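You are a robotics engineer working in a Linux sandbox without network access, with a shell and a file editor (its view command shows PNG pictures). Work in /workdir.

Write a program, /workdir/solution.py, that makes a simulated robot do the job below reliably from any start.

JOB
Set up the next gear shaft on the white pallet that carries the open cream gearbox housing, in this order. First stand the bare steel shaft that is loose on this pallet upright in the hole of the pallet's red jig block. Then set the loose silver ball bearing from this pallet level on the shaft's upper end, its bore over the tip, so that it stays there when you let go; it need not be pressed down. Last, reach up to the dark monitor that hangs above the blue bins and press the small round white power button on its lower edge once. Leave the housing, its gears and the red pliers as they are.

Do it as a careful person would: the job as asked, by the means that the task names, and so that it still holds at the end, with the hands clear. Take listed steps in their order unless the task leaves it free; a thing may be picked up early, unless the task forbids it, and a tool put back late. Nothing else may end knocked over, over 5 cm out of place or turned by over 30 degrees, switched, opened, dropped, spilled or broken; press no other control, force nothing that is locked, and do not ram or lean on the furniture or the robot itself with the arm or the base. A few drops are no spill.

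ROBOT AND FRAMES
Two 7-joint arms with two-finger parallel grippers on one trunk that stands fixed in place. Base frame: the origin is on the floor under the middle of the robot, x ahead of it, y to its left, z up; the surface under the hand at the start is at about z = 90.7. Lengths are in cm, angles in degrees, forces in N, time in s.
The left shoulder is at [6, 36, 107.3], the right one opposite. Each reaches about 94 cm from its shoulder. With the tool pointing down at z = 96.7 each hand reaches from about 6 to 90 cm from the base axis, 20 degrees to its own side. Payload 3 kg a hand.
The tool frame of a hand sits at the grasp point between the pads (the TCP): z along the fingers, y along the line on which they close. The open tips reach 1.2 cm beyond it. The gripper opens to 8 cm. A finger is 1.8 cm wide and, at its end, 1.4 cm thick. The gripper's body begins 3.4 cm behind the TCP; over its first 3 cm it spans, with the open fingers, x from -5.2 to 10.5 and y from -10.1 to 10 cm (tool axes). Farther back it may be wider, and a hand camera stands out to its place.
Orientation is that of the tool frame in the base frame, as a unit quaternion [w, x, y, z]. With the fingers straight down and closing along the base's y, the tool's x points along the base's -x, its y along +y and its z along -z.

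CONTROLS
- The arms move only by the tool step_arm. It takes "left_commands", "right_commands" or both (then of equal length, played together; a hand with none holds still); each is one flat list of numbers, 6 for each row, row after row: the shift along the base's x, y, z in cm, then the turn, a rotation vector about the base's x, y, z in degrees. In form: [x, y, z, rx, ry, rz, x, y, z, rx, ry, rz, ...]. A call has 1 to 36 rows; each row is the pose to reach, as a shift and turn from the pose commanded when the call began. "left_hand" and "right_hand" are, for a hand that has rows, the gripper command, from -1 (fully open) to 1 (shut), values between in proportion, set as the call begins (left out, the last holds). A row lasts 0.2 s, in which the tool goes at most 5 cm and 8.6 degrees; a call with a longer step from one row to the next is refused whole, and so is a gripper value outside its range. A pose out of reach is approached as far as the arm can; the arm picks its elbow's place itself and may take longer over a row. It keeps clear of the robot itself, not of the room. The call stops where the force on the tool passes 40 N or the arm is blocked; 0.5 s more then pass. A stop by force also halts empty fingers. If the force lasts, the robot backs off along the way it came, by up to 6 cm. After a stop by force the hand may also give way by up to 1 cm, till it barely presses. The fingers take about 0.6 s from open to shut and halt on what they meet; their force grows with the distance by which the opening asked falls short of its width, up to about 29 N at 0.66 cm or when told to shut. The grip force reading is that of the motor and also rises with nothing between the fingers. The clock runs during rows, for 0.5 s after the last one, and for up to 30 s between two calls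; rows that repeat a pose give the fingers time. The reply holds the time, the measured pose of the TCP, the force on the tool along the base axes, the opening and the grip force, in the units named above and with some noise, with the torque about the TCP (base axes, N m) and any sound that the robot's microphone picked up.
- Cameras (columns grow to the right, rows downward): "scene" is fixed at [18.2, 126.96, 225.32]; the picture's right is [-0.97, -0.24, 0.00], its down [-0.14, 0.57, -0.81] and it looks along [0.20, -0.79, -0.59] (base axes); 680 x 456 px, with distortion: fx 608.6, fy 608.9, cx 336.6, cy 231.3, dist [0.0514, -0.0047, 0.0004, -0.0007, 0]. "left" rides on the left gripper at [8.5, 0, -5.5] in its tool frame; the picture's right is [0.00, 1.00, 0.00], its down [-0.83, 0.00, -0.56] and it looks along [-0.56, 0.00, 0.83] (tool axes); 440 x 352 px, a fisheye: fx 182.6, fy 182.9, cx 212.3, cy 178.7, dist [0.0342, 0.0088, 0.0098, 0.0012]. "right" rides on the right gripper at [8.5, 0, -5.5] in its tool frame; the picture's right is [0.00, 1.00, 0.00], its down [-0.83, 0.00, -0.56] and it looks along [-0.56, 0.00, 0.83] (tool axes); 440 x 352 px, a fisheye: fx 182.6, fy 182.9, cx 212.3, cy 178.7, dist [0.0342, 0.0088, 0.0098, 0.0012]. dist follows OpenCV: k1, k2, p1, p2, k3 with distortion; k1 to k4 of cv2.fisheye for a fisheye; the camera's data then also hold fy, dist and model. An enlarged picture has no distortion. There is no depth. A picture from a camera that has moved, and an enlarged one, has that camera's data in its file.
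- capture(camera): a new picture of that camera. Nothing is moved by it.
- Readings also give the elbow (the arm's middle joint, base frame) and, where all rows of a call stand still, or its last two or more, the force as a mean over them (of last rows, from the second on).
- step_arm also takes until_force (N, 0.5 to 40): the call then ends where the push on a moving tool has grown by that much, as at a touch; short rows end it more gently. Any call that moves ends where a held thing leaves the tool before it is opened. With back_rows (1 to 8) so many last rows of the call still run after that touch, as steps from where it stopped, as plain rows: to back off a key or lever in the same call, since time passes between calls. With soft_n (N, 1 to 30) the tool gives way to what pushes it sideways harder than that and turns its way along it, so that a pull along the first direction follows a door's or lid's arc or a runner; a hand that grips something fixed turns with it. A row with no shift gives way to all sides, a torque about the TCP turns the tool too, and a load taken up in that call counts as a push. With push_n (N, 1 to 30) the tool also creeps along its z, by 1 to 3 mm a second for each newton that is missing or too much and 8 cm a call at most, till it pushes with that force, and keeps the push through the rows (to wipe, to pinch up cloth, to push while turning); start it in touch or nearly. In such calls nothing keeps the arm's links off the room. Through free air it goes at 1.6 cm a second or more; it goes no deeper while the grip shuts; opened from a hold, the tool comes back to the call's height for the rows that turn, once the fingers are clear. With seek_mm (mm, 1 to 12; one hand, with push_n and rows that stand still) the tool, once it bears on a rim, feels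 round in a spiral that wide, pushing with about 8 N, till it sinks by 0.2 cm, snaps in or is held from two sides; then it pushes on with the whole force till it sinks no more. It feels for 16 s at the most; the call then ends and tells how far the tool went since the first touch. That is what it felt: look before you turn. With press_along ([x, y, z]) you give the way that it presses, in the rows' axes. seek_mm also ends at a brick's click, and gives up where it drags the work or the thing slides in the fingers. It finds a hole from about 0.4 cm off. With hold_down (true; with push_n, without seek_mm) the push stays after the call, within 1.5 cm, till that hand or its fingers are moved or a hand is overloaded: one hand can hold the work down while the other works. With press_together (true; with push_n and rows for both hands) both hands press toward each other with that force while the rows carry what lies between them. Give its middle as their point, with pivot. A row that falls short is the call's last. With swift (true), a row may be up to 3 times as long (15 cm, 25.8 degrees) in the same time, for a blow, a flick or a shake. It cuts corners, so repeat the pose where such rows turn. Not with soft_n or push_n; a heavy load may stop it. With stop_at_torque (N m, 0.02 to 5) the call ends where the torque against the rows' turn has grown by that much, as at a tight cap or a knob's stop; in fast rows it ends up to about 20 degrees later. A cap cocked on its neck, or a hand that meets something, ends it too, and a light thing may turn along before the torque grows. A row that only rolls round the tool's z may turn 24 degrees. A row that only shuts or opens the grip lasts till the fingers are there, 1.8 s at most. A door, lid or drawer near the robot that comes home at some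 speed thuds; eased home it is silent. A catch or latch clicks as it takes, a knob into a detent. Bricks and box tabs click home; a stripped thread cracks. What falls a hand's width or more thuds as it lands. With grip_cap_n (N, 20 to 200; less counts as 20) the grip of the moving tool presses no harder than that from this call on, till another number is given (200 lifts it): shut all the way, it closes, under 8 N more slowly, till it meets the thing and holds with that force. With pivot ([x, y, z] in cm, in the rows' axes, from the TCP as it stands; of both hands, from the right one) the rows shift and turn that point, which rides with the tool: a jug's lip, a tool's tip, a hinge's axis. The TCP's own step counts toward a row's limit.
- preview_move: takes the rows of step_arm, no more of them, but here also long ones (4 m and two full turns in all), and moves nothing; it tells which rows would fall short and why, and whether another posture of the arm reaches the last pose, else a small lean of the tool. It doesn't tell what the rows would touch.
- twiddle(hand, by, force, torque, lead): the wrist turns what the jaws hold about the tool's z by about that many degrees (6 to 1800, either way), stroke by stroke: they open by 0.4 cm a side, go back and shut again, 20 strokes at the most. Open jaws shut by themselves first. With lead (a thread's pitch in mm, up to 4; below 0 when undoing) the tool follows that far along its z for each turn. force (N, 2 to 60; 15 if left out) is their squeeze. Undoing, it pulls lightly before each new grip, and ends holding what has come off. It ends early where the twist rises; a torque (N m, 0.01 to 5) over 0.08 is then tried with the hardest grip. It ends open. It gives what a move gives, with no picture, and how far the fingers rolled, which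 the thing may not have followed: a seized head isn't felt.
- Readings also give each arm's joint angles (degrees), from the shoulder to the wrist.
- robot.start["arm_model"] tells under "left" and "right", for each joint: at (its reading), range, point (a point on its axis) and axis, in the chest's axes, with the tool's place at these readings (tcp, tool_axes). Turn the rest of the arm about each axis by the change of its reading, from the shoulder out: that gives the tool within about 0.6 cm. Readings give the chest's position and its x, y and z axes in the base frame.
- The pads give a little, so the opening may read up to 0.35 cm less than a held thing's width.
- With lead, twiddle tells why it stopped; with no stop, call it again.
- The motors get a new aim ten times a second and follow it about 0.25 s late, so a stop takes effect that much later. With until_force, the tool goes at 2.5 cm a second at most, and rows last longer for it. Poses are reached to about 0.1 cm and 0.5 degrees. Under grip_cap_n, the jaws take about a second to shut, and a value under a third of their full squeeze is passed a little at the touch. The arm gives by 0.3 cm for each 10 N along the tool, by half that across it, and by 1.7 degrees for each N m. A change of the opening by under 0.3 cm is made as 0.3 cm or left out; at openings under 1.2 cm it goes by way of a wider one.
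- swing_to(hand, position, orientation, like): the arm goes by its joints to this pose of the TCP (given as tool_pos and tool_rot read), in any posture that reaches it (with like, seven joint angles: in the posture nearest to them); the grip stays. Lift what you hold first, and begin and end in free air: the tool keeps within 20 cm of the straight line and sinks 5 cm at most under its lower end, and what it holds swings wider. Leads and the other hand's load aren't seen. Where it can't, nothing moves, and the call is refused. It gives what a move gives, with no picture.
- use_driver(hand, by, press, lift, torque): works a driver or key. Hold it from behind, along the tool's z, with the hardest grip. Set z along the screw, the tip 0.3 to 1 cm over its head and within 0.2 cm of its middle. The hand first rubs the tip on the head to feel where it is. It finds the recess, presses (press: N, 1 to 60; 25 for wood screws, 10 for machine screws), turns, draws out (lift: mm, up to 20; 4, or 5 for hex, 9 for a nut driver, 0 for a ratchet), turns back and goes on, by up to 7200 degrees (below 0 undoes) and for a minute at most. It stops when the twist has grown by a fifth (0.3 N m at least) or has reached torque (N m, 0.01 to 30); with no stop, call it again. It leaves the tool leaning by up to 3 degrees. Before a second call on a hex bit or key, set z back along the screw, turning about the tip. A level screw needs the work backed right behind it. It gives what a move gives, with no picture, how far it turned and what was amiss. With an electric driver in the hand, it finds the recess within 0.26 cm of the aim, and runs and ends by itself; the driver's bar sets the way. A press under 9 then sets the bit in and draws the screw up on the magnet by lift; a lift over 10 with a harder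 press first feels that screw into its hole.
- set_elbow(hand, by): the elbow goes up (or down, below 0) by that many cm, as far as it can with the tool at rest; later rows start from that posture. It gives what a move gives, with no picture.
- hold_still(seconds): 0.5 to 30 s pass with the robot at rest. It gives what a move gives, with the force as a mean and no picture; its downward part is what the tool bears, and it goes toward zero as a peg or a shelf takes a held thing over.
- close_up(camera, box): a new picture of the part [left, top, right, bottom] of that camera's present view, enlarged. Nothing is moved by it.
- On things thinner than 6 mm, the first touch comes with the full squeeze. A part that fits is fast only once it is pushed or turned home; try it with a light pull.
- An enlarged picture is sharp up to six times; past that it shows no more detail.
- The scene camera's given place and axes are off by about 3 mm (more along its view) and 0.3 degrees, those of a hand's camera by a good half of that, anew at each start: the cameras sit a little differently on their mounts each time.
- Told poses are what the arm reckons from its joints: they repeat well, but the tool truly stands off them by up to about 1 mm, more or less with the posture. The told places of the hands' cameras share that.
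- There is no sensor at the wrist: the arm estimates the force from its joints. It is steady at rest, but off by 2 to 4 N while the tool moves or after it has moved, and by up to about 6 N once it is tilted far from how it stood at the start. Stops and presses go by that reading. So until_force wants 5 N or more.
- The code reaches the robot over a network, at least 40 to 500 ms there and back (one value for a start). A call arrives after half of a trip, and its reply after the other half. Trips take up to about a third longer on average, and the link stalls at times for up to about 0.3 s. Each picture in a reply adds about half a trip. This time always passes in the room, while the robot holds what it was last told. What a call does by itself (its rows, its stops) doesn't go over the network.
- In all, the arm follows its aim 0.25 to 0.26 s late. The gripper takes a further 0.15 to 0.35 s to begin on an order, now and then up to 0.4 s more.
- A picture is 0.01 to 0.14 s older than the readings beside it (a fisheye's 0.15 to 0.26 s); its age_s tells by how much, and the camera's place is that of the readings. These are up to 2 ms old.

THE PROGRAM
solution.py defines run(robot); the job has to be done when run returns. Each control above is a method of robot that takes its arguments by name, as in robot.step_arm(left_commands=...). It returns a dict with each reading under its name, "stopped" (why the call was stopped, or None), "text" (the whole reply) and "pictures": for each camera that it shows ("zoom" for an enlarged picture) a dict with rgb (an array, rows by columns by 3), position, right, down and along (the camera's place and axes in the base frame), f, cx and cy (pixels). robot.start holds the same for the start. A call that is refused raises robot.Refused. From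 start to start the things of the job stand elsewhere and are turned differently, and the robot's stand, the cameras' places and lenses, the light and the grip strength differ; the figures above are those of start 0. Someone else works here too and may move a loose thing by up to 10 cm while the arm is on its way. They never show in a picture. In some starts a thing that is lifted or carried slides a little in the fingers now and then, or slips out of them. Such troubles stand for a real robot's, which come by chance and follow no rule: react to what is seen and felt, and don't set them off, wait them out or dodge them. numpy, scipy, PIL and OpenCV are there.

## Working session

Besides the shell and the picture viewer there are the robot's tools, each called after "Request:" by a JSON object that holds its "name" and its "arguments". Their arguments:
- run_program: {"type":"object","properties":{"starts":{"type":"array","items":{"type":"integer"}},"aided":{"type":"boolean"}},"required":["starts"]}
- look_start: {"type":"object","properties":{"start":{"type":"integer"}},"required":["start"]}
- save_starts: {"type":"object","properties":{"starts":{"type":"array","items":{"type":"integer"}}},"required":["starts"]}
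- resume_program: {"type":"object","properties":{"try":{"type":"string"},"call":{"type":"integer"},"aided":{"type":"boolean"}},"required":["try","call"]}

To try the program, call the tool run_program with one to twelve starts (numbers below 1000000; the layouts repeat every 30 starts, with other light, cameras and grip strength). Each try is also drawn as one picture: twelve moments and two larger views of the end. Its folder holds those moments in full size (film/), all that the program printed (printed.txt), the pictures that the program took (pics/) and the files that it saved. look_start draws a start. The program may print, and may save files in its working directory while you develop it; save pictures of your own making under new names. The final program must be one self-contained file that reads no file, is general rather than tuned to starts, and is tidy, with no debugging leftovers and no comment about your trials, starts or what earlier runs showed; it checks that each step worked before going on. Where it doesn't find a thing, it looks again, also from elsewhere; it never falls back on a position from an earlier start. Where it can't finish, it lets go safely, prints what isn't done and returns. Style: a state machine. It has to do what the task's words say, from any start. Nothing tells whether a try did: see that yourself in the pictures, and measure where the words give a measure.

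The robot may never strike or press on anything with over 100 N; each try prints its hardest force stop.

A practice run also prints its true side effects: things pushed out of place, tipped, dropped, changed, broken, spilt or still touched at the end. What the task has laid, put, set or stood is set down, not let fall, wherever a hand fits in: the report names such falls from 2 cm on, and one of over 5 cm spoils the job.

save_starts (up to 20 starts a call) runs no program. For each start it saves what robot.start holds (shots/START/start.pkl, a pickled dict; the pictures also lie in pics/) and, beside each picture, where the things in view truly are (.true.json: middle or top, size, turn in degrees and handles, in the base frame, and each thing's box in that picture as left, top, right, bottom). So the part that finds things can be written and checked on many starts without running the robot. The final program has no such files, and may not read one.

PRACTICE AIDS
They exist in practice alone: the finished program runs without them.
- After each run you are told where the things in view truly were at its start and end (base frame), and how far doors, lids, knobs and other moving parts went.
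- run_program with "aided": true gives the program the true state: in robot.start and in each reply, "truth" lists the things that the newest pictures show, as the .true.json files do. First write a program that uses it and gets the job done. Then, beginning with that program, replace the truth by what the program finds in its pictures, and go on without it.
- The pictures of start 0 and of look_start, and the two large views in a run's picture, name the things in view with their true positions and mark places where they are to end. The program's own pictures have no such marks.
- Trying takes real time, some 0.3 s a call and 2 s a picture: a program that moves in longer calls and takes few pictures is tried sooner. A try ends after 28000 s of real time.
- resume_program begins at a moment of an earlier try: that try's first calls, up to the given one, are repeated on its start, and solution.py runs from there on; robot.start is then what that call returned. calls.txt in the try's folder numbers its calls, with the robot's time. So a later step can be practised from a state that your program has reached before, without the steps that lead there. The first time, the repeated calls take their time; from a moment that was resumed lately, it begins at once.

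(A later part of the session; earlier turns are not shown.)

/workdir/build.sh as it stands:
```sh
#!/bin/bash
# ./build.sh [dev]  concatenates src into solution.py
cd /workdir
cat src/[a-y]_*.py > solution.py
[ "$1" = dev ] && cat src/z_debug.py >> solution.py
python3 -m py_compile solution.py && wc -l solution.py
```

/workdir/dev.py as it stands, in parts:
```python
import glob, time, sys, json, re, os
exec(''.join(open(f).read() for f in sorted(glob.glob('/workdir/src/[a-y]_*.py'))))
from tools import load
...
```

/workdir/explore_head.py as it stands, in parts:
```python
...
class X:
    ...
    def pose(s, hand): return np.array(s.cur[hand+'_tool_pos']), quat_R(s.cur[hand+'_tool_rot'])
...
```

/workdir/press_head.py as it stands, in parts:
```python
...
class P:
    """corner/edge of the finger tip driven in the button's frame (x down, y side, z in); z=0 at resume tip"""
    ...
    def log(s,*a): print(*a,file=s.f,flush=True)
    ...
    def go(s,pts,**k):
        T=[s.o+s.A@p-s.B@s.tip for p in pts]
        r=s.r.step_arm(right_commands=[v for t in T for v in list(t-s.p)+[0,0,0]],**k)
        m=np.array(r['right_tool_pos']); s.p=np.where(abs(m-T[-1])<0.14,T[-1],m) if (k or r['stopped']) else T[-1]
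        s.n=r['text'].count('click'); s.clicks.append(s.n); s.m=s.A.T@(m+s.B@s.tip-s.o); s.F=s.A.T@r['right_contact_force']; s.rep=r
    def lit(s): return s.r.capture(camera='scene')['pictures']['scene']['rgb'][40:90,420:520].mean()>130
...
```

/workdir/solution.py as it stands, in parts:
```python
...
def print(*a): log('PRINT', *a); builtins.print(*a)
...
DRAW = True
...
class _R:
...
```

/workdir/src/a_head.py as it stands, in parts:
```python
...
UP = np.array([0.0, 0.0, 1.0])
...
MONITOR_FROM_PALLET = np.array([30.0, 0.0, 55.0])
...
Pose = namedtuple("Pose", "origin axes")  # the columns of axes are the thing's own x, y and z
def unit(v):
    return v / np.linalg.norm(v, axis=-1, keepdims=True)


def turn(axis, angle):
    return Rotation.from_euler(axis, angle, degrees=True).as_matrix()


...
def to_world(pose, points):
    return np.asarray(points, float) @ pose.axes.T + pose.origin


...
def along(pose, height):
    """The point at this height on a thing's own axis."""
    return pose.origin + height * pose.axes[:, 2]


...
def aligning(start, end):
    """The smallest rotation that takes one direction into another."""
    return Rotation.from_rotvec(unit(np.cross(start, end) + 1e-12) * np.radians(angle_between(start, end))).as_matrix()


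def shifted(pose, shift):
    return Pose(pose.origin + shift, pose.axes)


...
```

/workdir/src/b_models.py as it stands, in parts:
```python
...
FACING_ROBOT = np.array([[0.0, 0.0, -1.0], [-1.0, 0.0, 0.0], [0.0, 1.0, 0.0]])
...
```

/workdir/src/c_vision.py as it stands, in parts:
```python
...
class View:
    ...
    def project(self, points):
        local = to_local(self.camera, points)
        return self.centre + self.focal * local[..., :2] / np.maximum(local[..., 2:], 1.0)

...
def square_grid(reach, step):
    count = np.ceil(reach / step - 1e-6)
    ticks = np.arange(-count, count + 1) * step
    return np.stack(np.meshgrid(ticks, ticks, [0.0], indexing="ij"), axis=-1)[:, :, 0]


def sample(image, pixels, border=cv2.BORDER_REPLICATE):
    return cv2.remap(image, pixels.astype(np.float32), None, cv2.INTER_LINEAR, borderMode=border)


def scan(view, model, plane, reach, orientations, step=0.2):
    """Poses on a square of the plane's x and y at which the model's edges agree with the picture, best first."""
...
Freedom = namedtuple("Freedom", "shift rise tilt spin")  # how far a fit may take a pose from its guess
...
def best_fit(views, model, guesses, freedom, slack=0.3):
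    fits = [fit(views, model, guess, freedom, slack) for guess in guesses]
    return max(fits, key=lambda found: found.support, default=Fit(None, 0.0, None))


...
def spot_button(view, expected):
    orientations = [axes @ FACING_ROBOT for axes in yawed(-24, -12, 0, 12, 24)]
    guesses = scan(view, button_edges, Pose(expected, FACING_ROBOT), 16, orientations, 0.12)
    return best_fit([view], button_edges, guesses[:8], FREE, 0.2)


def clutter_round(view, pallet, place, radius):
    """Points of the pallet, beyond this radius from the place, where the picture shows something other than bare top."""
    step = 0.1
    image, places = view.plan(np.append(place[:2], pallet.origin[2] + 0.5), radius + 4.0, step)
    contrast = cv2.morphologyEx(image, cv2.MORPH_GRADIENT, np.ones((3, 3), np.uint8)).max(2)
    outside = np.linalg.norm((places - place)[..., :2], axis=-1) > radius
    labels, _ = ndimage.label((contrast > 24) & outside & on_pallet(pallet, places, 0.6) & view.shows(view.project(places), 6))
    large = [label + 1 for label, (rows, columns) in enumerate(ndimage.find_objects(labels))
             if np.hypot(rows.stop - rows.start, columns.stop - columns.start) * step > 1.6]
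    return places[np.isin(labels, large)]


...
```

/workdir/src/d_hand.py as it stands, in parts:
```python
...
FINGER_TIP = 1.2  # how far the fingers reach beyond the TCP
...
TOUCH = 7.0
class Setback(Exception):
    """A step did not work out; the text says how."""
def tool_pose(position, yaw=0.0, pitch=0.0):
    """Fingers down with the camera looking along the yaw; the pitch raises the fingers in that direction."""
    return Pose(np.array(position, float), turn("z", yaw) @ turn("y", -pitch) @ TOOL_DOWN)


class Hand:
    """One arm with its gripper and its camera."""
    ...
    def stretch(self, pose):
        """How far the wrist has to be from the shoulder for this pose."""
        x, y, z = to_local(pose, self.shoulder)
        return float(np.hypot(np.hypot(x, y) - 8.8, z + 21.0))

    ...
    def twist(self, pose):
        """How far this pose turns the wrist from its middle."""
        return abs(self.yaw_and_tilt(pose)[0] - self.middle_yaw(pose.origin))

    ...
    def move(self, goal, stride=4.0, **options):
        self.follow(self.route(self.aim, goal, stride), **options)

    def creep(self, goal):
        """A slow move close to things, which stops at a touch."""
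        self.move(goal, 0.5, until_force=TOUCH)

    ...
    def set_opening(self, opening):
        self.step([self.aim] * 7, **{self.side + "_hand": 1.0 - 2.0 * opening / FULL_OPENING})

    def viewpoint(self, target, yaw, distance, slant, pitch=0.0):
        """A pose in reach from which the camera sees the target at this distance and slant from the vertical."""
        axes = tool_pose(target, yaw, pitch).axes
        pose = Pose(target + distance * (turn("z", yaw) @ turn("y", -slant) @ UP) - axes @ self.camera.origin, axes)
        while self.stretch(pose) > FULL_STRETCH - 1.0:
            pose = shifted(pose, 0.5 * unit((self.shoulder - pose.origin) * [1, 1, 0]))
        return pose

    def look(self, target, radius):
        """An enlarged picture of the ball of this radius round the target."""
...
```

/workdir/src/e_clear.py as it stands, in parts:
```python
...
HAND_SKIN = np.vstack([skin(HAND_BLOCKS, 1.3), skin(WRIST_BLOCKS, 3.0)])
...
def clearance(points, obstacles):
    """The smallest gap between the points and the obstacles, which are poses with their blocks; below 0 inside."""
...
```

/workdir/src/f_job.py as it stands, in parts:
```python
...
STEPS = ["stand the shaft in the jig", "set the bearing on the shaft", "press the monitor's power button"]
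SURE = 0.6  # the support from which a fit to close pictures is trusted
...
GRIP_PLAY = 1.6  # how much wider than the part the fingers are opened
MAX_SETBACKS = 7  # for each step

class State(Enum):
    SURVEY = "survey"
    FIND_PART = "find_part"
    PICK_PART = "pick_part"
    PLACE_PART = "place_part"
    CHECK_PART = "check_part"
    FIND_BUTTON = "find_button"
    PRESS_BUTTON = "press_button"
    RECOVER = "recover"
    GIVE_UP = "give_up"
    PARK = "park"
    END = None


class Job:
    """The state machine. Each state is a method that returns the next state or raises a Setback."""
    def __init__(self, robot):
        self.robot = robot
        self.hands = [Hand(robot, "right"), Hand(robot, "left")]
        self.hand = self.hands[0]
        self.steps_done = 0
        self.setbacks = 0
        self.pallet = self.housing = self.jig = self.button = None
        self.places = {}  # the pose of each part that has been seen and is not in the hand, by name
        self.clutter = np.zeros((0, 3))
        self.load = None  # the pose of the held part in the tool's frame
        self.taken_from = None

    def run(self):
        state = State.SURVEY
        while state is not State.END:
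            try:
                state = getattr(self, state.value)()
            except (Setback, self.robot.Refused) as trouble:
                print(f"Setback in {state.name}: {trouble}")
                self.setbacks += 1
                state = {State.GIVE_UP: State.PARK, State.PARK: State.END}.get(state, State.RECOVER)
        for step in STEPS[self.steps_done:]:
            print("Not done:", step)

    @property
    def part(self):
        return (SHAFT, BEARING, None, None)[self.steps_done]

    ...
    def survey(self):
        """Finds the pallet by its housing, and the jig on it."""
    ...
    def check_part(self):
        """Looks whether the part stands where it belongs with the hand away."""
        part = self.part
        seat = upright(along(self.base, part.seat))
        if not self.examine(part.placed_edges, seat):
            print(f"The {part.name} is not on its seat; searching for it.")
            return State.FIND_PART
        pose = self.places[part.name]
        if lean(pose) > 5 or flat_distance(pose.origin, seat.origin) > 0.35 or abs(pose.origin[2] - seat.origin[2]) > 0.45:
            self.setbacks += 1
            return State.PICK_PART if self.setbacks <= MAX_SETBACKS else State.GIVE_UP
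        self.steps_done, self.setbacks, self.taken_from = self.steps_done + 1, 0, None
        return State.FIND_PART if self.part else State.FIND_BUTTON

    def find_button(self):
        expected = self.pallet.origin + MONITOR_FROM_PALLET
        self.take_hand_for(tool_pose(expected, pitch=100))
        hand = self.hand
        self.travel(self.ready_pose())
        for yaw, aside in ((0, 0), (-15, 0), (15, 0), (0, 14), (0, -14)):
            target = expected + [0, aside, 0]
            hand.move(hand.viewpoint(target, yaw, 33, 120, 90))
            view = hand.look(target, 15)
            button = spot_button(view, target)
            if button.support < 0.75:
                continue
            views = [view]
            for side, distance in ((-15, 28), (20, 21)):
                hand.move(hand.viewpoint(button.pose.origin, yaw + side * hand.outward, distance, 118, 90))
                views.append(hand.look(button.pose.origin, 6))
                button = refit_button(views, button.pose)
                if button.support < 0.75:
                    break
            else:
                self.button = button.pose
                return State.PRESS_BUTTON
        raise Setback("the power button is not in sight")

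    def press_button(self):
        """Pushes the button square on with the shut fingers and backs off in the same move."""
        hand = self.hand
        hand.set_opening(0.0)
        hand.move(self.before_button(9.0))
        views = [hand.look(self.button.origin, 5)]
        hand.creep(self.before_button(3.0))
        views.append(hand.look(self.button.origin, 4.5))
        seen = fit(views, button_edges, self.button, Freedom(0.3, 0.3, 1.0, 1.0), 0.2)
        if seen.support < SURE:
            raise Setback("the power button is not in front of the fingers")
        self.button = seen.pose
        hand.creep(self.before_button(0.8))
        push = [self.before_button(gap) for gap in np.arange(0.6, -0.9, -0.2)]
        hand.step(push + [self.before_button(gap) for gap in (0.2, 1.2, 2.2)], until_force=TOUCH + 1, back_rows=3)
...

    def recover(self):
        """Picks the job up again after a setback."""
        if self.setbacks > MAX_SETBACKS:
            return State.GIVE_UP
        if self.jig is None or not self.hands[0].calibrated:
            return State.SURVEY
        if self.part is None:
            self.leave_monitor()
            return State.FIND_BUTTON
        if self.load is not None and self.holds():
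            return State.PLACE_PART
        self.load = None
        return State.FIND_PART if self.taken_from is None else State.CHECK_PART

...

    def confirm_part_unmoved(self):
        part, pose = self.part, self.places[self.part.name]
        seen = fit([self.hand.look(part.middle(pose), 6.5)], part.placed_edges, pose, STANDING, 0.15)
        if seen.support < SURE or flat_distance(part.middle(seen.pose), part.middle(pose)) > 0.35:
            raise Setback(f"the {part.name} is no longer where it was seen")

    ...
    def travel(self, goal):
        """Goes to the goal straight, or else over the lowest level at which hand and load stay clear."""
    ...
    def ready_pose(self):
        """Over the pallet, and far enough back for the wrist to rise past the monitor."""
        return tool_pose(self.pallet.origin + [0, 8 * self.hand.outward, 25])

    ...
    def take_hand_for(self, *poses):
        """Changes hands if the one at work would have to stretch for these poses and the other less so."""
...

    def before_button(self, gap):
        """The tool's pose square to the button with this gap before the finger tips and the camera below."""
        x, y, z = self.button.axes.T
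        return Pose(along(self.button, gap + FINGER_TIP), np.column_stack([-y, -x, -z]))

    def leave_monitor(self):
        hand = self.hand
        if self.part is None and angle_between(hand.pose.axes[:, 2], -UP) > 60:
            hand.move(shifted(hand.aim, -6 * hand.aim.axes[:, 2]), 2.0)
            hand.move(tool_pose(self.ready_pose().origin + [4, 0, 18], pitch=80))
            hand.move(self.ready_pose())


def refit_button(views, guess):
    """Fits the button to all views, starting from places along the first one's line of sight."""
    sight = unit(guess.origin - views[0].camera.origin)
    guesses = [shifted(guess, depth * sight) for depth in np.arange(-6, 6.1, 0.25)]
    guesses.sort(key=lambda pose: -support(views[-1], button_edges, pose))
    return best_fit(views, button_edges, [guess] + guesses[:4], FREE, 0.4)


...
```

View /workdir/view/a.png

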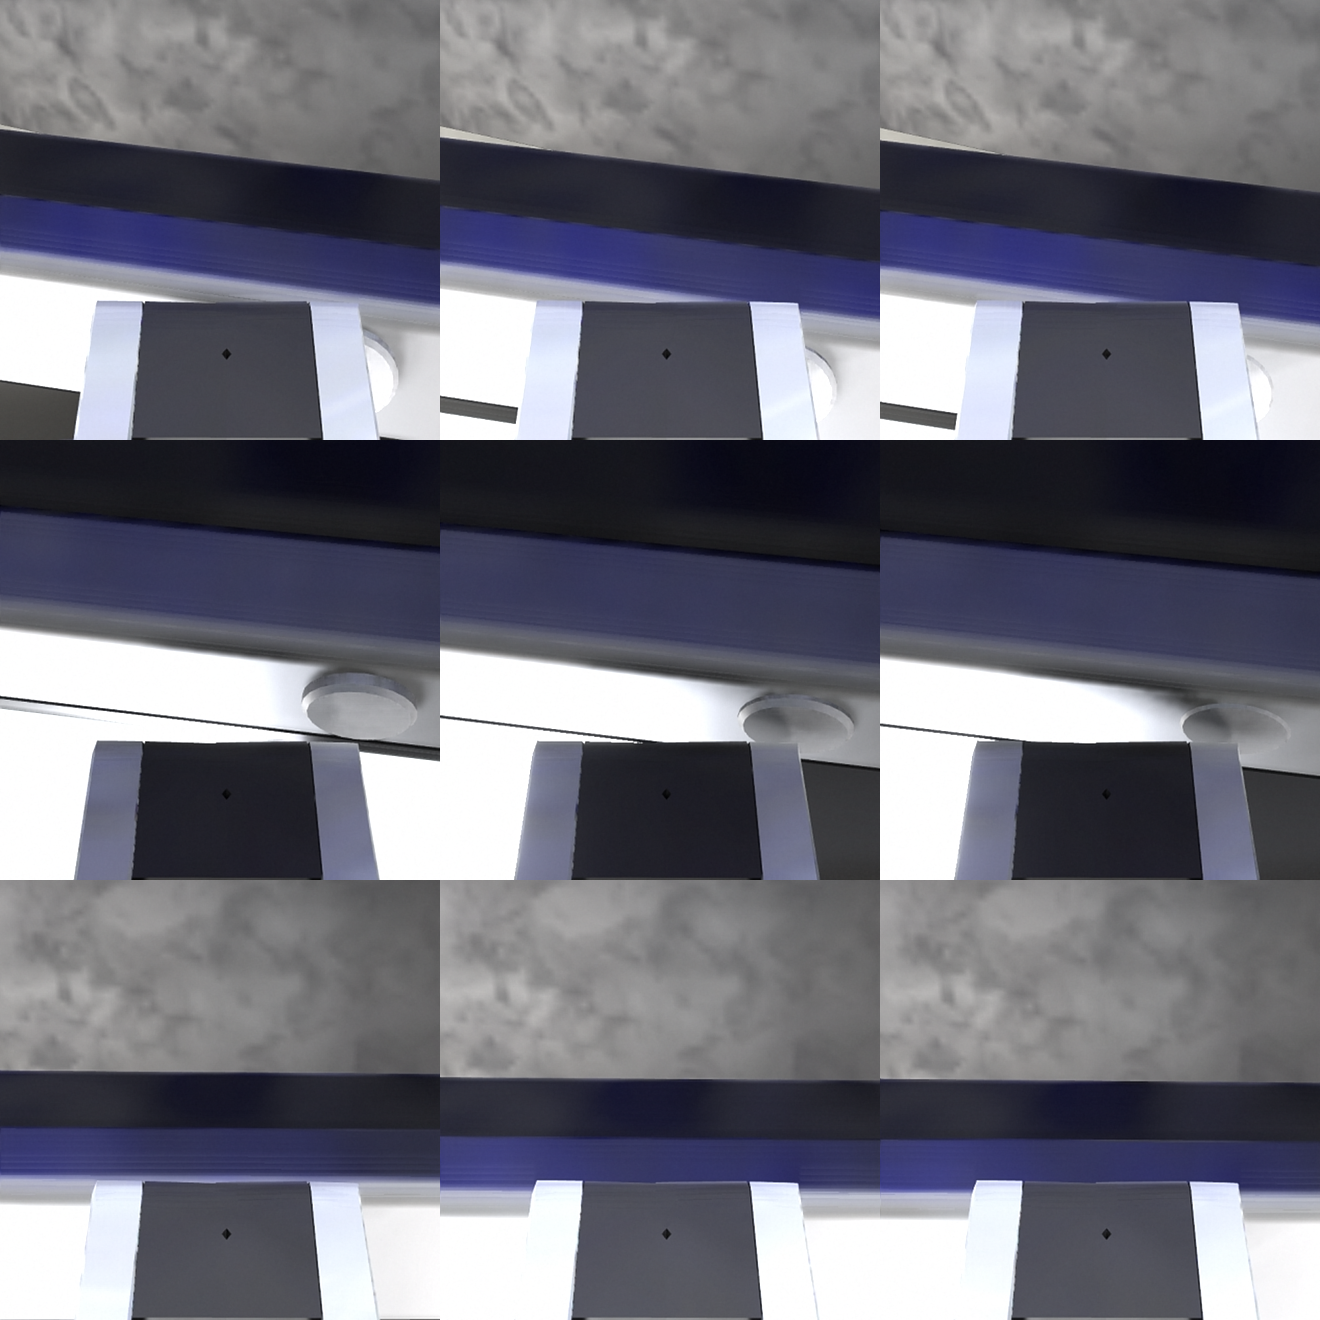

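```bash
cd /workdir && cat press_head.py > solution.py; cat >> solution.py <<'EOF'
def run(robot):
    s=P(robot); rng=np.random.default_rng(1); state=s.lit()
    for a,b,tip in ((-15,10,(-0.85,1.35,1.2)),(15,10,(0.85,1.35,1.2)),(20,-15,(0.85,-1.35,1.2))):
        s.style(a,b,tip)
        for style in ('uf7','poke','slow'):
            out=[]
            for rep in range(10):
                ox,oy=rng.normal(0,0.12,2); z0=rng.uniform(-0.08,0.08); Q=lambda d:[ox,oy,d+z0]
                s.go([Q(0)]*3); s.clicks.clear()
                if style=='uf7': s.go([Q(d) for d in np.arange(0.2,1.7,0.2)]+[Q(0.6),Q(-0.4),Q(-1.4)],until_force=7,back_rows=3)
                elif style=='slow': s.go([Q(d) for d in np.arange(0.4,1.5,0.06)]+[Q(0.9),Q(0.4),Q(-0.6)],until_force=7,back_rows=3)
                else: s.go([Q(d) for d in (0.3,0.6,0.8,1.0,1.1,1.1,0.3,0,0)])
                new=s.lit(); out.append('%d%s'%(s.n,'t' if new!=state else 'S')+('' if s.n==1 and new!=state else '(%.2f %.2f)'%(ox,oy))); state=new
            s.log(a,b,style,*out)
    s.go([[0,0,-2]]*3)
EOF
```

```text
(no output)
```

Request:
{"name": "resume_program", "arguments": {"try": "012_start10", "call": 73, "aided": true}}

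```text
start 10: the program ran to its end; ended at 647 s after 278 calls; force stops 0; side effects: none; picture: runs/016_start10/film.png
truly, at the start (base frame, cm): steel shaft middle [45.1, -15.4, 97.4], turned 119.0 degrees; near jig's hole top [56.7, -16.4, 92.8], turned -2.0 degrees; ball bearing middle [56.1, 4.6, 92.7], turned 121.0 degrees; mouth of the shaft's upper journal top [45.1, -15.4, 101.9], turned 119.0 degrees; monitor power button middle [72.0, -7.7, 146.6], slid to -0.0 (shut 0.0, open 0.2); oil bottle middle [78.2, -32.2, 126.3], turned -180.0 degrees; nut middle [84.7, -25.0, 124.7], turned 165.0 degrees; nut middle [84.8, -22.5, 124.7], turned 142.0 degrees; nut middle [84.8, -20.3, 124.7], turned 119.0 degrees; circlip middle [87.9, -44.2, 124.4], turned 170.0 degrees; nut middle [87.2, -25.1, 124.7], turned 73.0 degrees; nut middle [84.5, -18.2, 124.7], turned 96.0 degrees; nut middle [87.0, -22.7, 124.7], turned 50.0 degrees; circlip middle [87.8, -48.2, 124.4], turned 100.0 degrees; parts bin middle [86.9, -21.5, 129.4], turned 180.0 degrees; nut middle [87.1, -20.3, 124.7], turned 27.0 degrees
truly, at the end (base frame, cm): steel shaft middle [56.7, -16.4, 98.2], turned 119.0 degrees; near jig's hole top [56.7, -16.4, 92.8], turned -1.0 degrees; ball bearing middle [56.7, -16.4, 103.4], turned 121.0 degrees; mouth of the shaft's upper journal top [56.7, -16.4, 102.7], turned 119.0 degrees; monitor power button middle [72.0, -7.7, 146.6], slid to -0.0 (shut 0.0, open 0.2); parts bin middle [86.9, -10.0, 129.4], turned -180.0 degrees; thumb screw middle [56.5, 54.3, 100.8], turned 180.0 degrees; washer middle [87.0, -7.2, 124.7], turned 90.0 degrees; washer middle [87.0, -10.1, 124.7], turned 120.0 degrees; washer middle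 [86.9, -12.7, 124.7], turned 150.0 degrees; nut middle [84.5, -18.2, 124.7], turned 96.0 degrees; washer middle [89.7, -7.2, 124.7], turned 0.0 degrees; washer middle [89.7, -9.8, 124.7], turned 30.0 degrees; nut middle [84.8, -20.3, 124.7], turned 119.0 degrees; parts bin middle [86.9, -21.5, 129.4], turned 180.0 degrees; nut middle [87.0, -18.0, 124.7], turned 4.0 degrees
truly, parts that move: monitor power button slides from 0 (shut) to 2 (open) mm: -0 at the start, -0 to -0 on the way, -0 at the end
```

```bash
cd /workdir && ./build.sh dev; R=runs/$(ls -t runs | head -1); echo $R; cat $R/log.txt
```

```text
1155 solution.py
runs/016_start10
-15 10 uf7 1t 2S(-0.16 0.11) 1t 1t 1t 2S(0.07 0.00) 1S(-0.09 -0.03) 1t 1t 1t
-15 10 poke 1t 2S(-0.05 0.25) 1S(0.08 -0.06) 2S(0.02 0.01) 1S(-0.08 -0.01) 1t 1S(-0.06 0.07) 2S(0.04 -0.10) 1S(-0.06 0.11) 2t(0.11 -0.00)
-15 10 slow 1t 1t 1t 1t 1t 1t 1S(-0.18 -0.01) 2S(0.09 0.02) 1t 1t
15 10 uf7 1t 2S(-0.01 -0.03) 1t 1t 1t 1t 1t 1t 1t 1t
15 10 poke 1t 1t 1t 1S(-0.10 -0.06) 1t 1t 1S(-0.11 0.00) 1t 2S(-0.01 0.06) 1t
15 10 slow 1t 1t 1t 1t 1S(-0.03 -0.08) 1t 1t 1t 1t 1t
20 -15 uf7 2t(0.16 0.06) 1t 1t 1t 1t 1t 1t 1t 1t 1t
20 -15 poke 1t 1t 1t 1t 1t 1t 1S(0.06 -0.14) 1t 1t 1t
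20 -15 slow 1t 1t 1t 1t 1t 1t 1t 1t 1t 1S(0.00 -0.01)
```

```bash
cd /workdir && cat press_head.py > solution.py; cat >> solution.py <<'EOF'
def run(robot):
    s=P(robot); rng=np.random.default_rng(2); state=s.lit()
    INS={'0.04':list(np.arange(0.6,1.2,0.04)),'0.15':[0.25,0.4,0.55,0.7,0.85,1.0,1.15],'0.5':[0.15,0.65,1.15],'1.15':[1.15]}
    OUTS={'0.04':list(np.arange(1.12,0.55,-0.04))+[0],'0.3':[0.85,0.55,0.25,0],'1.2':[0,0],'4':[-3,-3,-1.5,0]}
    for a,b,tip in ((20,-15,(0.85,-1.35,1.2)),(0,0,(0,0.7,1.2)),(35,-15,(0.85,-1.35,1.2))):
        s.style(a,b,tip)
        for rep in range(48):
            i=list(INS)[rep%4]; o=list(OUTS)[(rep//4)%4]
            ox,oy=rng.normal(0,0.1,2); z0=rng.uniform(-0.05,0.08); Q=lambda d:[ox,oy,d+z0]
            s.go([Q(0)]*3)
            s.go([Q(d) for d in INS[i]]); new=s.lit(); A=(s.n,int(new!=state)); state=new; m=s.m.copy(); F=s.F.copy()
            s.go([Q(d) for d in OUTS[o]]); new=s.lit(); B=(s.n,int(new!=state)); state=new
            s.log(a,b,i,*A,o,*B,'%.2f %.2f %.2f %.1f'%(*m,F[2]))
    s.go([[0,0,-2]]*3)
EOF
cat > pstat.py <<'EOF'
import sys,collections
L=[l.split() for l in open(sys.argv[1]+'/log.txt')]
for st in dict.fromkeys((l[0],l[1]) for l in L):
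    for ph,k,good in (('in',2,'11'),('out',5,'00')):
        D=collections.defaultdict(list)
        for l in L:
            if (l[0],l[1])==st: D[l[k]].append(l[k+1]+l[k+2])
        print(st,ph,'; '.join('%s: %d/%d %s'%(s,v.count(good),len(v),' '.join(x for x in v if x!=good)) for s,v in D.items()))
EOF
```

```text
(no output)
```

Request:
{"name": "resume_program", "arguments": {"try": "012_start10", "call": 73, "aided": true}}

```text
start 10: the program ran to its end; ended at 1064 s after 728 calls; force stops 15, the hardest at 40 N; side effects: none; picture: runs/017_start10/film.png
truly, at the start (base frame, cm): steel shaft middle [45.1, -15.4, 97.4], turned 119.0 degrees; near jig's hole top [56.7, -16.4, 92.8], turned -2.0 degrees; ball bearing middle [56.1, 4.6, 92.7], turned 121.0 degrees; mouth of the shaft's upper journal top [45.1, -15.4, 101.9], turned 119.0 degrees; monitor power button middle [72.0, -7.7, 146.6], slid to -0.0 (shut 0.0, open 0.2); oil bottle middle [78.2, -32.2, 126.3], turned -180.0 degrees; nut middle [84.7, -25.0, 124.7], turned 165.0 degrees; nut middle [84.8, -22.5, 124.7], turned 142.0 degrees; nut middle [84.8, -20.3, 124.7], turned 119.0 degrees; circlip middle [87.9, -44.2, 124.4], turned 170.0 degrees; nut middle [87.2, -25.1, 124.7], turned 73.0 degrees; nut middle [84.5, -18.2, 124.7], turned 96.0 degrees; nut middle [87.0, -22.7, 124.7], turned 50.0 degrees; circlip middle [87.8, -48.2, 124.4], turned 100.0 degrees; parts bin middle [86.9, -21.5, 129.4], turned 180.0 degrees; nut middle [87.1, -20.3, 124.7], turned 27.0 degrees
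truly, at the end (base frame, cm): steel shaft middle [56.7, -16.3, 98.2], turned 119.0 degrees; near jig's hole top [56.7, -16.3, 92.8], turned -1.0 degrees; ball bearing middle [56.7, -16.3, 103.4], turned 121.0 degrees; mouth of the shaft's upper journal top [56.7, -16.3, 102.7], turned 119.0 degrees; monitor power button middle [72.0, -7.7, 146.6], slid to -0.0 (shut 0.0, open 0.2); parts bin middle [86.9, -10.0, 129.4], turned -180.0 degrees; thumb screw middle [56.5, 54.3, 100.8], turned 180.0 degrees; washer middle [87.0, -7.2, 124.7], turned 90.0 degrees; washer middle [87.0, -10.1, 124.7], turned 120.0 degrees; washer middle [86.9, -12.7, 124.7], turned 150.0 degrees; nut middle [84.5, -18.2, 124.7], turned 96.0 degrees; washer middle [89.7, -7.2, 124.7], turned 0.0 degrees; nut middle [84.8, -20.3, 124.7], turned 119.0 degrees; washer middle [89.7, -9.8, 124.7], turned 30.0 degrees; parts bin middle [86.9, -21.5, 129.4], turned 180.0 degrees; nut middle [87.0, -18.0, 124.7], turned 4.0 degrees
truly, parts that move: monitor power button slides from 0 (shut) to 2 (open) mm: -0 at the start, -0 to 1.5 on the way, -0 at the end
```

```bash
cd /workdir && ./build.sh dev; R=runs/$(ls -t runs | head -1); echo $R; python3 pstat.py $R
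```

```text
1155 solution.py
runs/017_start10
('20', '-15') in 0.04: 10/12 10 20; 0.15: 12/12 ; 0.5: 11/12 20; 1.15: 7/12 20 41 20 20 21
('20', '-15') out 0.04: 11/12 01; 0.3: 10/12 10 01; 1.2: 12/12 ; 4: 12/12 
('0', '0') in 0.04: 5/12 21 20 30 31 21 20 20; 0.15: 4/12 20 40 31 40 30 20 20 20; 0.5: 1/12 31 20 20 20 20 20 20 20 20 20 20; 1.15: 0/12 20 40 41 20 31 20 31 31 20 31 31 20
('0', '0') out 0.04: 8/12 31 41 01 10; 0.3: 9/12 01 41 11; 1.2: 11/12 01; 4: 10/12 01 10
('35', '-15') in 0.04: 12/12 ; 0.15: 11/12 20; 0.5: 10/12 00 21; 1.15: 12/12 
('35', '-15') out 0.04: 12/12 ; 0.3: 12/12 ; 1.2: 12/12 ; 4: 12/12 
```

```bash
cd /workdir
awk '$1==35' runs/017_start10/log.txt | sort -k3,3 -s | awk '{printf "%s | %s%s | %s %s %s %s ;  ", $3,$4,$5,$9,$10,$11,$12; if (NR%3==0) print ""}'
```

```text
0.04 | 11 | -0.34 -0.27 0.93 -3.6 ;  0.04 | 11 | -0.17 0.02 0.93 -6.4 ;  0.04 | 11 | -0.30 -0.12 0.92 -4.3 ;  
0.04 | 11 | -0.37 -0.15 0.91 -2.6 ;  0.04 | 11 | -0.24 -0.23 0.92 -3.0 ;  0.04 | 11 | -0.23 0.01 0.91 -3.8 ;  
0.04 | 11 | -0.37 -0.14 0.94 -4.5 ;  0.04 | 11 | -0.26 -0.12 0.92 -4.7 ;  0.04 | 11 | -0.32 -0.23 0.92 -5.3 ;  
0.04 | 11 | -0.19 -0.24 0.91 -3.9 ;  0.04 | 11 | -0.25 -0.21 0.91 -5.0 ;  0.04 | 11 | -0.32 -0.02 0.92 -2.6 ;  
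0.15 | 11 | -0.24 0.09 0.92 -4.2 ;  0.15 | 20 | -0.22 -0.20 0.89 -2.3 ;  0.15 | 11 | -0.31 -0.29 0.90 -2.3 ;  
0.15 | 11 | -0.15 -0.23 0.92 -4.7 ;  0.15 | 11 | -0.19 -0.14 0.92 -3.4 ;  0.15 | 11 | -0.27 -0.11 0.90 -1.7 ;  
0.15 | 11 | -0.24 -0.17 0.91 -5.3 ;  0.15 | 11 | -0.23 -0.12 0.91 -2.5 ;  0.15 | 11 | -0.09 -0.12 0.91 -2.9 ;  
0.15 | 11 | -0.32 -0.24 0.94 -1.7 ;  0.15 | 11 | -0.27 -0.08 0.91 -2.0 ;  0.15 | 11 | -0.22 -0.12 0.93 -3.6 ;  
0.5 | 11 | -0.14 -0.15 0.93 -2.8 ;  0.5 | 11 | -0.13 -0.20 0.90 -4.6 ;  0.5 | 11 | -0.46 -0.10 0.91 -1.8 ;  
0.5 | 00 | -0.23 -0.20 0.91 -6.0 ;  0.5 | 11 | -0.31 -0.27 0.90 -5.8 ;  0.5 | 11 | -0.42 0.03 0.93 -4.4 ;  
0.5 | 11 | -0.13 -0.28 0.91 -5.2 ;  0.5 | 21 | -0.30 -0.11 0.93 -2.8 ;  0.5 | 11 | -0.29 0.01 0.91 -4.1 ;  
0.5 | 11 | -0.16 -0.21 0.91 -5.7 ;  0.5 | 11 | -0.20 -0.13 0.92 -1.4 ;  0.5 | 11 | -0.26 -0.26 0.91 -2.6 ;  
1.15 | 11 | -0.36 -0.39 0.93 -5.5 ;  1.15 | 11 | -0.36 -0.06 0.93 -2.7 ;  1.15 | 11 | -0.41 -0.15 0.90 -4.7 ;  
1.15 | 11 | -0.27 -0.13 0.92 -1.9 ;  1.15 | 11 | -0.12 -0.17 0.91 -1.7 ;  1.15 | 11 | -0.13 -0.20 0.93 -2.6 ;  
1.15 | 11 | -0.41 -0.40 0.90 -4.5 ;  1.15 | 11 | -0.22 -0.20 0.93 -3.7 ;  1.15 | 11 | -0.25 -0.06 0.93 -2.9 ;  
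1.15 | 11 | -0.21 -0.28 0.90 -2.8 ;  1.15 | 11 | -0.18 -0.20 0.92 -3.2 ;  1.15 | 11 | -0.18 -0.12 0.92 -6.2 ;  
```

```bash
cd /workdir && cat > edit.py <<'EOF'
def sub(f,a,b,n=1):
    f='/workdir/src/'+f
    s=open(f).read(); assert s.count(a)==n,(f,a[:80],s.count(a))
    open(f,'w').write(s.replace(a,b))
def between(f,a,b,new):
    f='/workdir/src/'+f
    s=open(f).read(); i=s.index(a); j=s.index(b,i) if b else len(s)
    open(f,'w').write(s[:i]+new+s[j:])
A,B,C,D,E,J='a_head.py','b_models.py','c_vision.py','d_hand.py','e_clear.py','f_job.py'
EOF
python3 - <<'EOF'
from edit import *
between(J,'    def find_button(self):','    def recover(self):','''    def find_button(self):
        """Searches the monitor's lower edge for the button, and measures it from several sides."""
        expected = self.pallet.origin + MONITOR_FROM_PALLET
        self.take_hand_for(tool_pose(expected, pitch=100))
        hand = self.hand
        self.travel(self.ready_pose())
        for yaw, aside in ((0, 0), (-15, 0), (15, 0), (0, 14), (0, -14)):
            target = expected + [0, aside, 0]
            hand.move(hand.viewpoint(target, yaw, 33, 120, 90))
            spotted = spot_button(hand.look(target, 15), target)
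            if spotted.support >= SURE and self.measure_button(spotted.pose):
                return State.CHECK_SCREEN
        raise Setback("the power button is not in sight")

    def check_screen(self):
        """The screen lights up when the press has taken."""
        self.hand.move(self.facing_button(9.0))
        brightness = screen_brightness(self.hand.look(to_world(self.button, [0, 5, 0]), 9), self.button)
        if self.dark_screen is None:
            self.dark_screen = brightness
        elif brightness > 1.5 * self.dark_screen + 25:
            self.steps_done += 1
            return State.PARK
        else:
            self.note_setback("the screen is still dark")
        return State.PRESS_BUTTON

    def press_button(self):
        """Pushes the button with the corner of one finger tip and backs off in the same move."""
        hand = self.hand
        hand.set_opening(PRESS_OPENING)
        hand.move(self.poking_button(3.0), 1.5)
        hand.creep(self.poking_button(0.6))
        push = [self.poking_button(gap) for gap in np.arange(0.6, -0.9, -PRESS_STEP)]
        hand.step(push + [self.poking_button(gap) for gap in (0.6, 2.1)], until_force=TOUCH, back_rows=2)
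        return State.CHECK_SCREEN

''')
between(J,'    def before_button(self, gap):','    def leave_monitor(self):','''    def facing_button(self, gap):
        """The tool's pose square to the button with this gap before the finger tips and the camera below."""
        x, y, z = self.button.axes.T
        return Pose(along(self.button, gap + FINGER_TIP), np.column_stack([-y, -x, -z]))

    def poking_button(self, gap):
        """The tool's pose, slanted up and inward, that has a finger tip's lower corner this far before the button."""
        mirror = [1, self.hand.outward, 1]
        axes = self.facing_button(gap).axes @ aligning(np.multiply(PRESS_DIRECTION, mirror), UP)
        corner = np.multiply([0.85, 1.35 + PRESS_OPENING / 2, FINGER_TIP], mirror)
        return Pose(along(self.button, gap) - axes @ corner, axes)

''')
between(J,'def refit_button(views, guess):','def run(robot):','')
sub(J,'''    def confirm_part_unmoved(self):''','''    def measure_button(self, guess):
        """Finds the button where the lines of sight from three sides meet, and tells whether it was there."""
        hand, eyes, sights = self.hand, [], []
        for yaw, distance, slant in ((-12, 26, 118), (25, 20, 118), (5, 17, 135)):
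            hand.move(hand.viewpoint(guess.origin, -yaw * hand.outward, distance, slant, 95))
            view = hand.look(guess.origin, 6)
            nearby = scan(view, button_edges, guess, 2.4, [guess.axes], 0.1)
            seen = best_fit([view], button_edges, [guess] + nearby[:1], Freedom(1.0, 1.0, 3.0, 3.0), 0.2)
            if seen.support < SURE:
                return False
            eyes.append(view.camera.origin)
            sights.append(unit(seen.pose.origin - view.camera.origin))
            guess = seen.pose
        middle, spread = meeting_point(np.array(eyes), np.array(sights))
        if spread > 0.3:
            return False
        self.button = Pose(middle, guess.axes)
        return True

    def confirm_part_unmoved(self):''')
sub(A,'''def shifted(pose, shift):''','''def meeting_point(starts, directions):
    """The point nearest to all of these lines, and how far the farthest passes from it."""
    across = np.eye(3) - directions[:, :, None] * directions[:, None, :]
    point = np.linalg.solve(across.sum(0), np.einsum("nij,nj->i", across, starts))
    return point, np.linalg.norm(np.cross(point - starts, directions), axis=1).max()


def shifted(pose, shift):''')
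sub(C,'''def clutter_round(''','''def screen_brightness(view, button):
    """The median brightness of the screen just above the button."""
    patch = to_world(button, square_grid(3.5, 0.25) + [0, 6, -0.3])
    return float(np.median(sample(view.smooth, view.project(patch))))


def clutter_round(''')
sub(J,'''    PRESS_BUTTON = "press_button"
''','''    CHECK_SCREEN = "check_screen"
    PRESS_BUTTON = "press_button"
''')
sub(J,'''MAX_SETBACKS = 7''','''PRESS_DIRECTION = (0.57, 0.21, 0.79)  # in the left tool's axes; a single corner on the button does not let it rattle
PRESS_OPENING = 0.0
PRESS_STEP = 0.15
MAX_SETBACKS = 7''')
sub(J,'''        self.taken_from = None

    def run(self):''','''        self.taken_from = None
        self.dark_screen = None  # the screen's brightness before the press

    def run(self):''')
sub(J,'''                print(f"Setback in {state.name}: {trouble}")
                self.setbacks += 1
                state = {State.GIVE_UP: State.PARK, State.PARK: State.END}.get(state, State.RECOVER)
        for step in STEPS[self.steps_done:]:
            print("Not done:", step)
''','''                self.note_setback(trouble)
                state = {State.GIVE_UP: State.PARK, State.PARK: State.END}.get(state, State.RECOVER)
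            if self.setbacks > MAX_SETBACKS and state not in (State.PARK, State.END):
                state = State.GIVE_UP
        for step in STEPS[self.steps_done:]:
            print("Not done:", step)

    def note_setback(self, trouble):
        print(f"Setback: {trouble}.")
        self.setbacks += 1
''')
sub(J,'''        if self.setbacks > MAX_SETBACKS:
            return State.GIVE_UP
        if self.jig''','''        if self.jig''')
sub(J,'''            print(f"The {part.name} is not on its seat; searching for it.")
''','''            self.note_setback(f"the {part.name} is not on its seat")
''')
sub(J,'''            self.setbacks += 1
            return State.PICK_PART if self.setbacks <= MAX_SETBACKS else State.GIVE_UP
''','''            self.note_setback(f"the {part.name} does not sit right")
            return State.PICK_PART
''')
EOF
./build.sh dev; cat >> solution.py <<'EOF'

def run(robot):
    global PRESS_DIRECTION, PRESS_OPENING, PRESS_STEP, DRAW
    job=Job(_R(robot)); job.survey(); job.steps_done=2; job.find_button(); hand=job.hand
    log('BUTTON',job.button.origin,job.button.axes[:,2],hand.side)
    job.check_screen(); dark=job.dark_screen; log('DARK',dark); state=False; b0=job.button; rng=np.random.default_rng(int(dark*100))
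    for name,d,o in (('shut',(0.57,0.21,0.79),0.0),('open',(0.5,0.5,0.71),8.0),('side',(0.25,0.6,0.76),8.0)):
        PRESS_DIRECTION,PRESS_OPENING=d,o
        hand.move(job.facing_button(9.0)); hand.set_opening(o); hand.move(job.poking_button(3.0),1.5)
        for rep in range(24):
            PRESS_STEP=(0.15,0.06)[rep%2]
            job.button=Pose(to_world(b0,rng.normal(0,0.07,3)),b0.axes)
            hand.creep(job.poking_button(0.6))
            push=[job.poking_button(g) for g in np.arange(0.6,-0.9,-PRESS_STEP)]
            hand.step(push+[job.poking_button(g) for g in (0.6,2.1)],until_force=TOUCH,back_rows=2); n=hand.said.count('click'); st=hand.stopped
            hand.move(job.poking_button(9.0))
            b=screen_brightness(hand.look(to_world(b0,[0,5,0]),9),b0); new=b>1.5*dark+25
            log('PRESS',name,PRESS_STEP,n,int(new!=state),'%.0f'%b,st); state=new
            hand.move(job.poking_button(1.5))
    hand.move(job.facing_button(9.0))
EOF
python3 - <<'EOF'
exec(open('/workdir/dev.py').read())
# clearance of the hand to the monitor in the press poses
for d,o in (((0.57,0.21,0.79),0.0),((0.5,0.5,0.71),8.0),((0.25,0.6,0.76),8.0)):
  for side in (1,-1):
    PRESS_DIRECTION,PRESS_OPENING=d,o
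    j=Job.__new__(Job); h=Hand.__new__(Hand); h.outward=side; h.shoulder=np.array([6,36*side,107.3]); j.hand=h
    j.button=Pose(np.array([81.8,-2.66,146.57]),turn('z',-12)@turn('y',-9)@FACING_ROBOT)
    p=j.poking_button(-0.15); pts=to_world(p,HAND_SKIN)
    print(d,side,'clear %.1f'%clearance(pts,[(j.button,[([-30,-1.3,-5],[30,30,0])])]),'max x %.1f'%(pts[:,0].max()-81.8),'stretch %.1f twist %.0f'%(h.stretch(p),h.twist(p)),p.axes[:,2])
EOF
```

```text
1187 solution.py
(0.57, 0.21, 0.79) 1 clear 1.8 max x 3.1 stretch 69.8 twist 36 [ 0.635 -0.35   0.689]
(0.57, 0.21, 0.79) -1 clear 1.8 max x 2.8 stretch 68.2 twist 57 [0.722 0.062 0.689]
(0.5, 0.5, 0.71) 1 clear 0.8 max x 1.5 stretch 68.3 twist 8 [ 0.504 -0.617  0.604]
(0.5, 0.5, 0.71) -1 clear 0.8 max x 1.3 stretch 68.4 twist 29 [0.712 0.359 0.604]
(0.25, 0.6, 0.76) 1 clear 0.5 max x 1.4 stretch 68.0 twist 12 [ 0.571 -0.735  0.366]
(0.25, 0.6, 0.76) -1 clear 0.5 max x -1.3 stretch 69.2 twist 33 [0.821 0.439 0.366]
```

```bash
cd /workdir && sed -i "s/('open',(0.5,0.5,0.71),8.0),('side',(0.25,0.6,0.76),8.0)/('open',(0.52,0.42,0.74),8.0),('side',(0.3,0.5,0.81),8.0)/" solution.py && cp solution.py press_exp.py
```

```text
(no output)
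```

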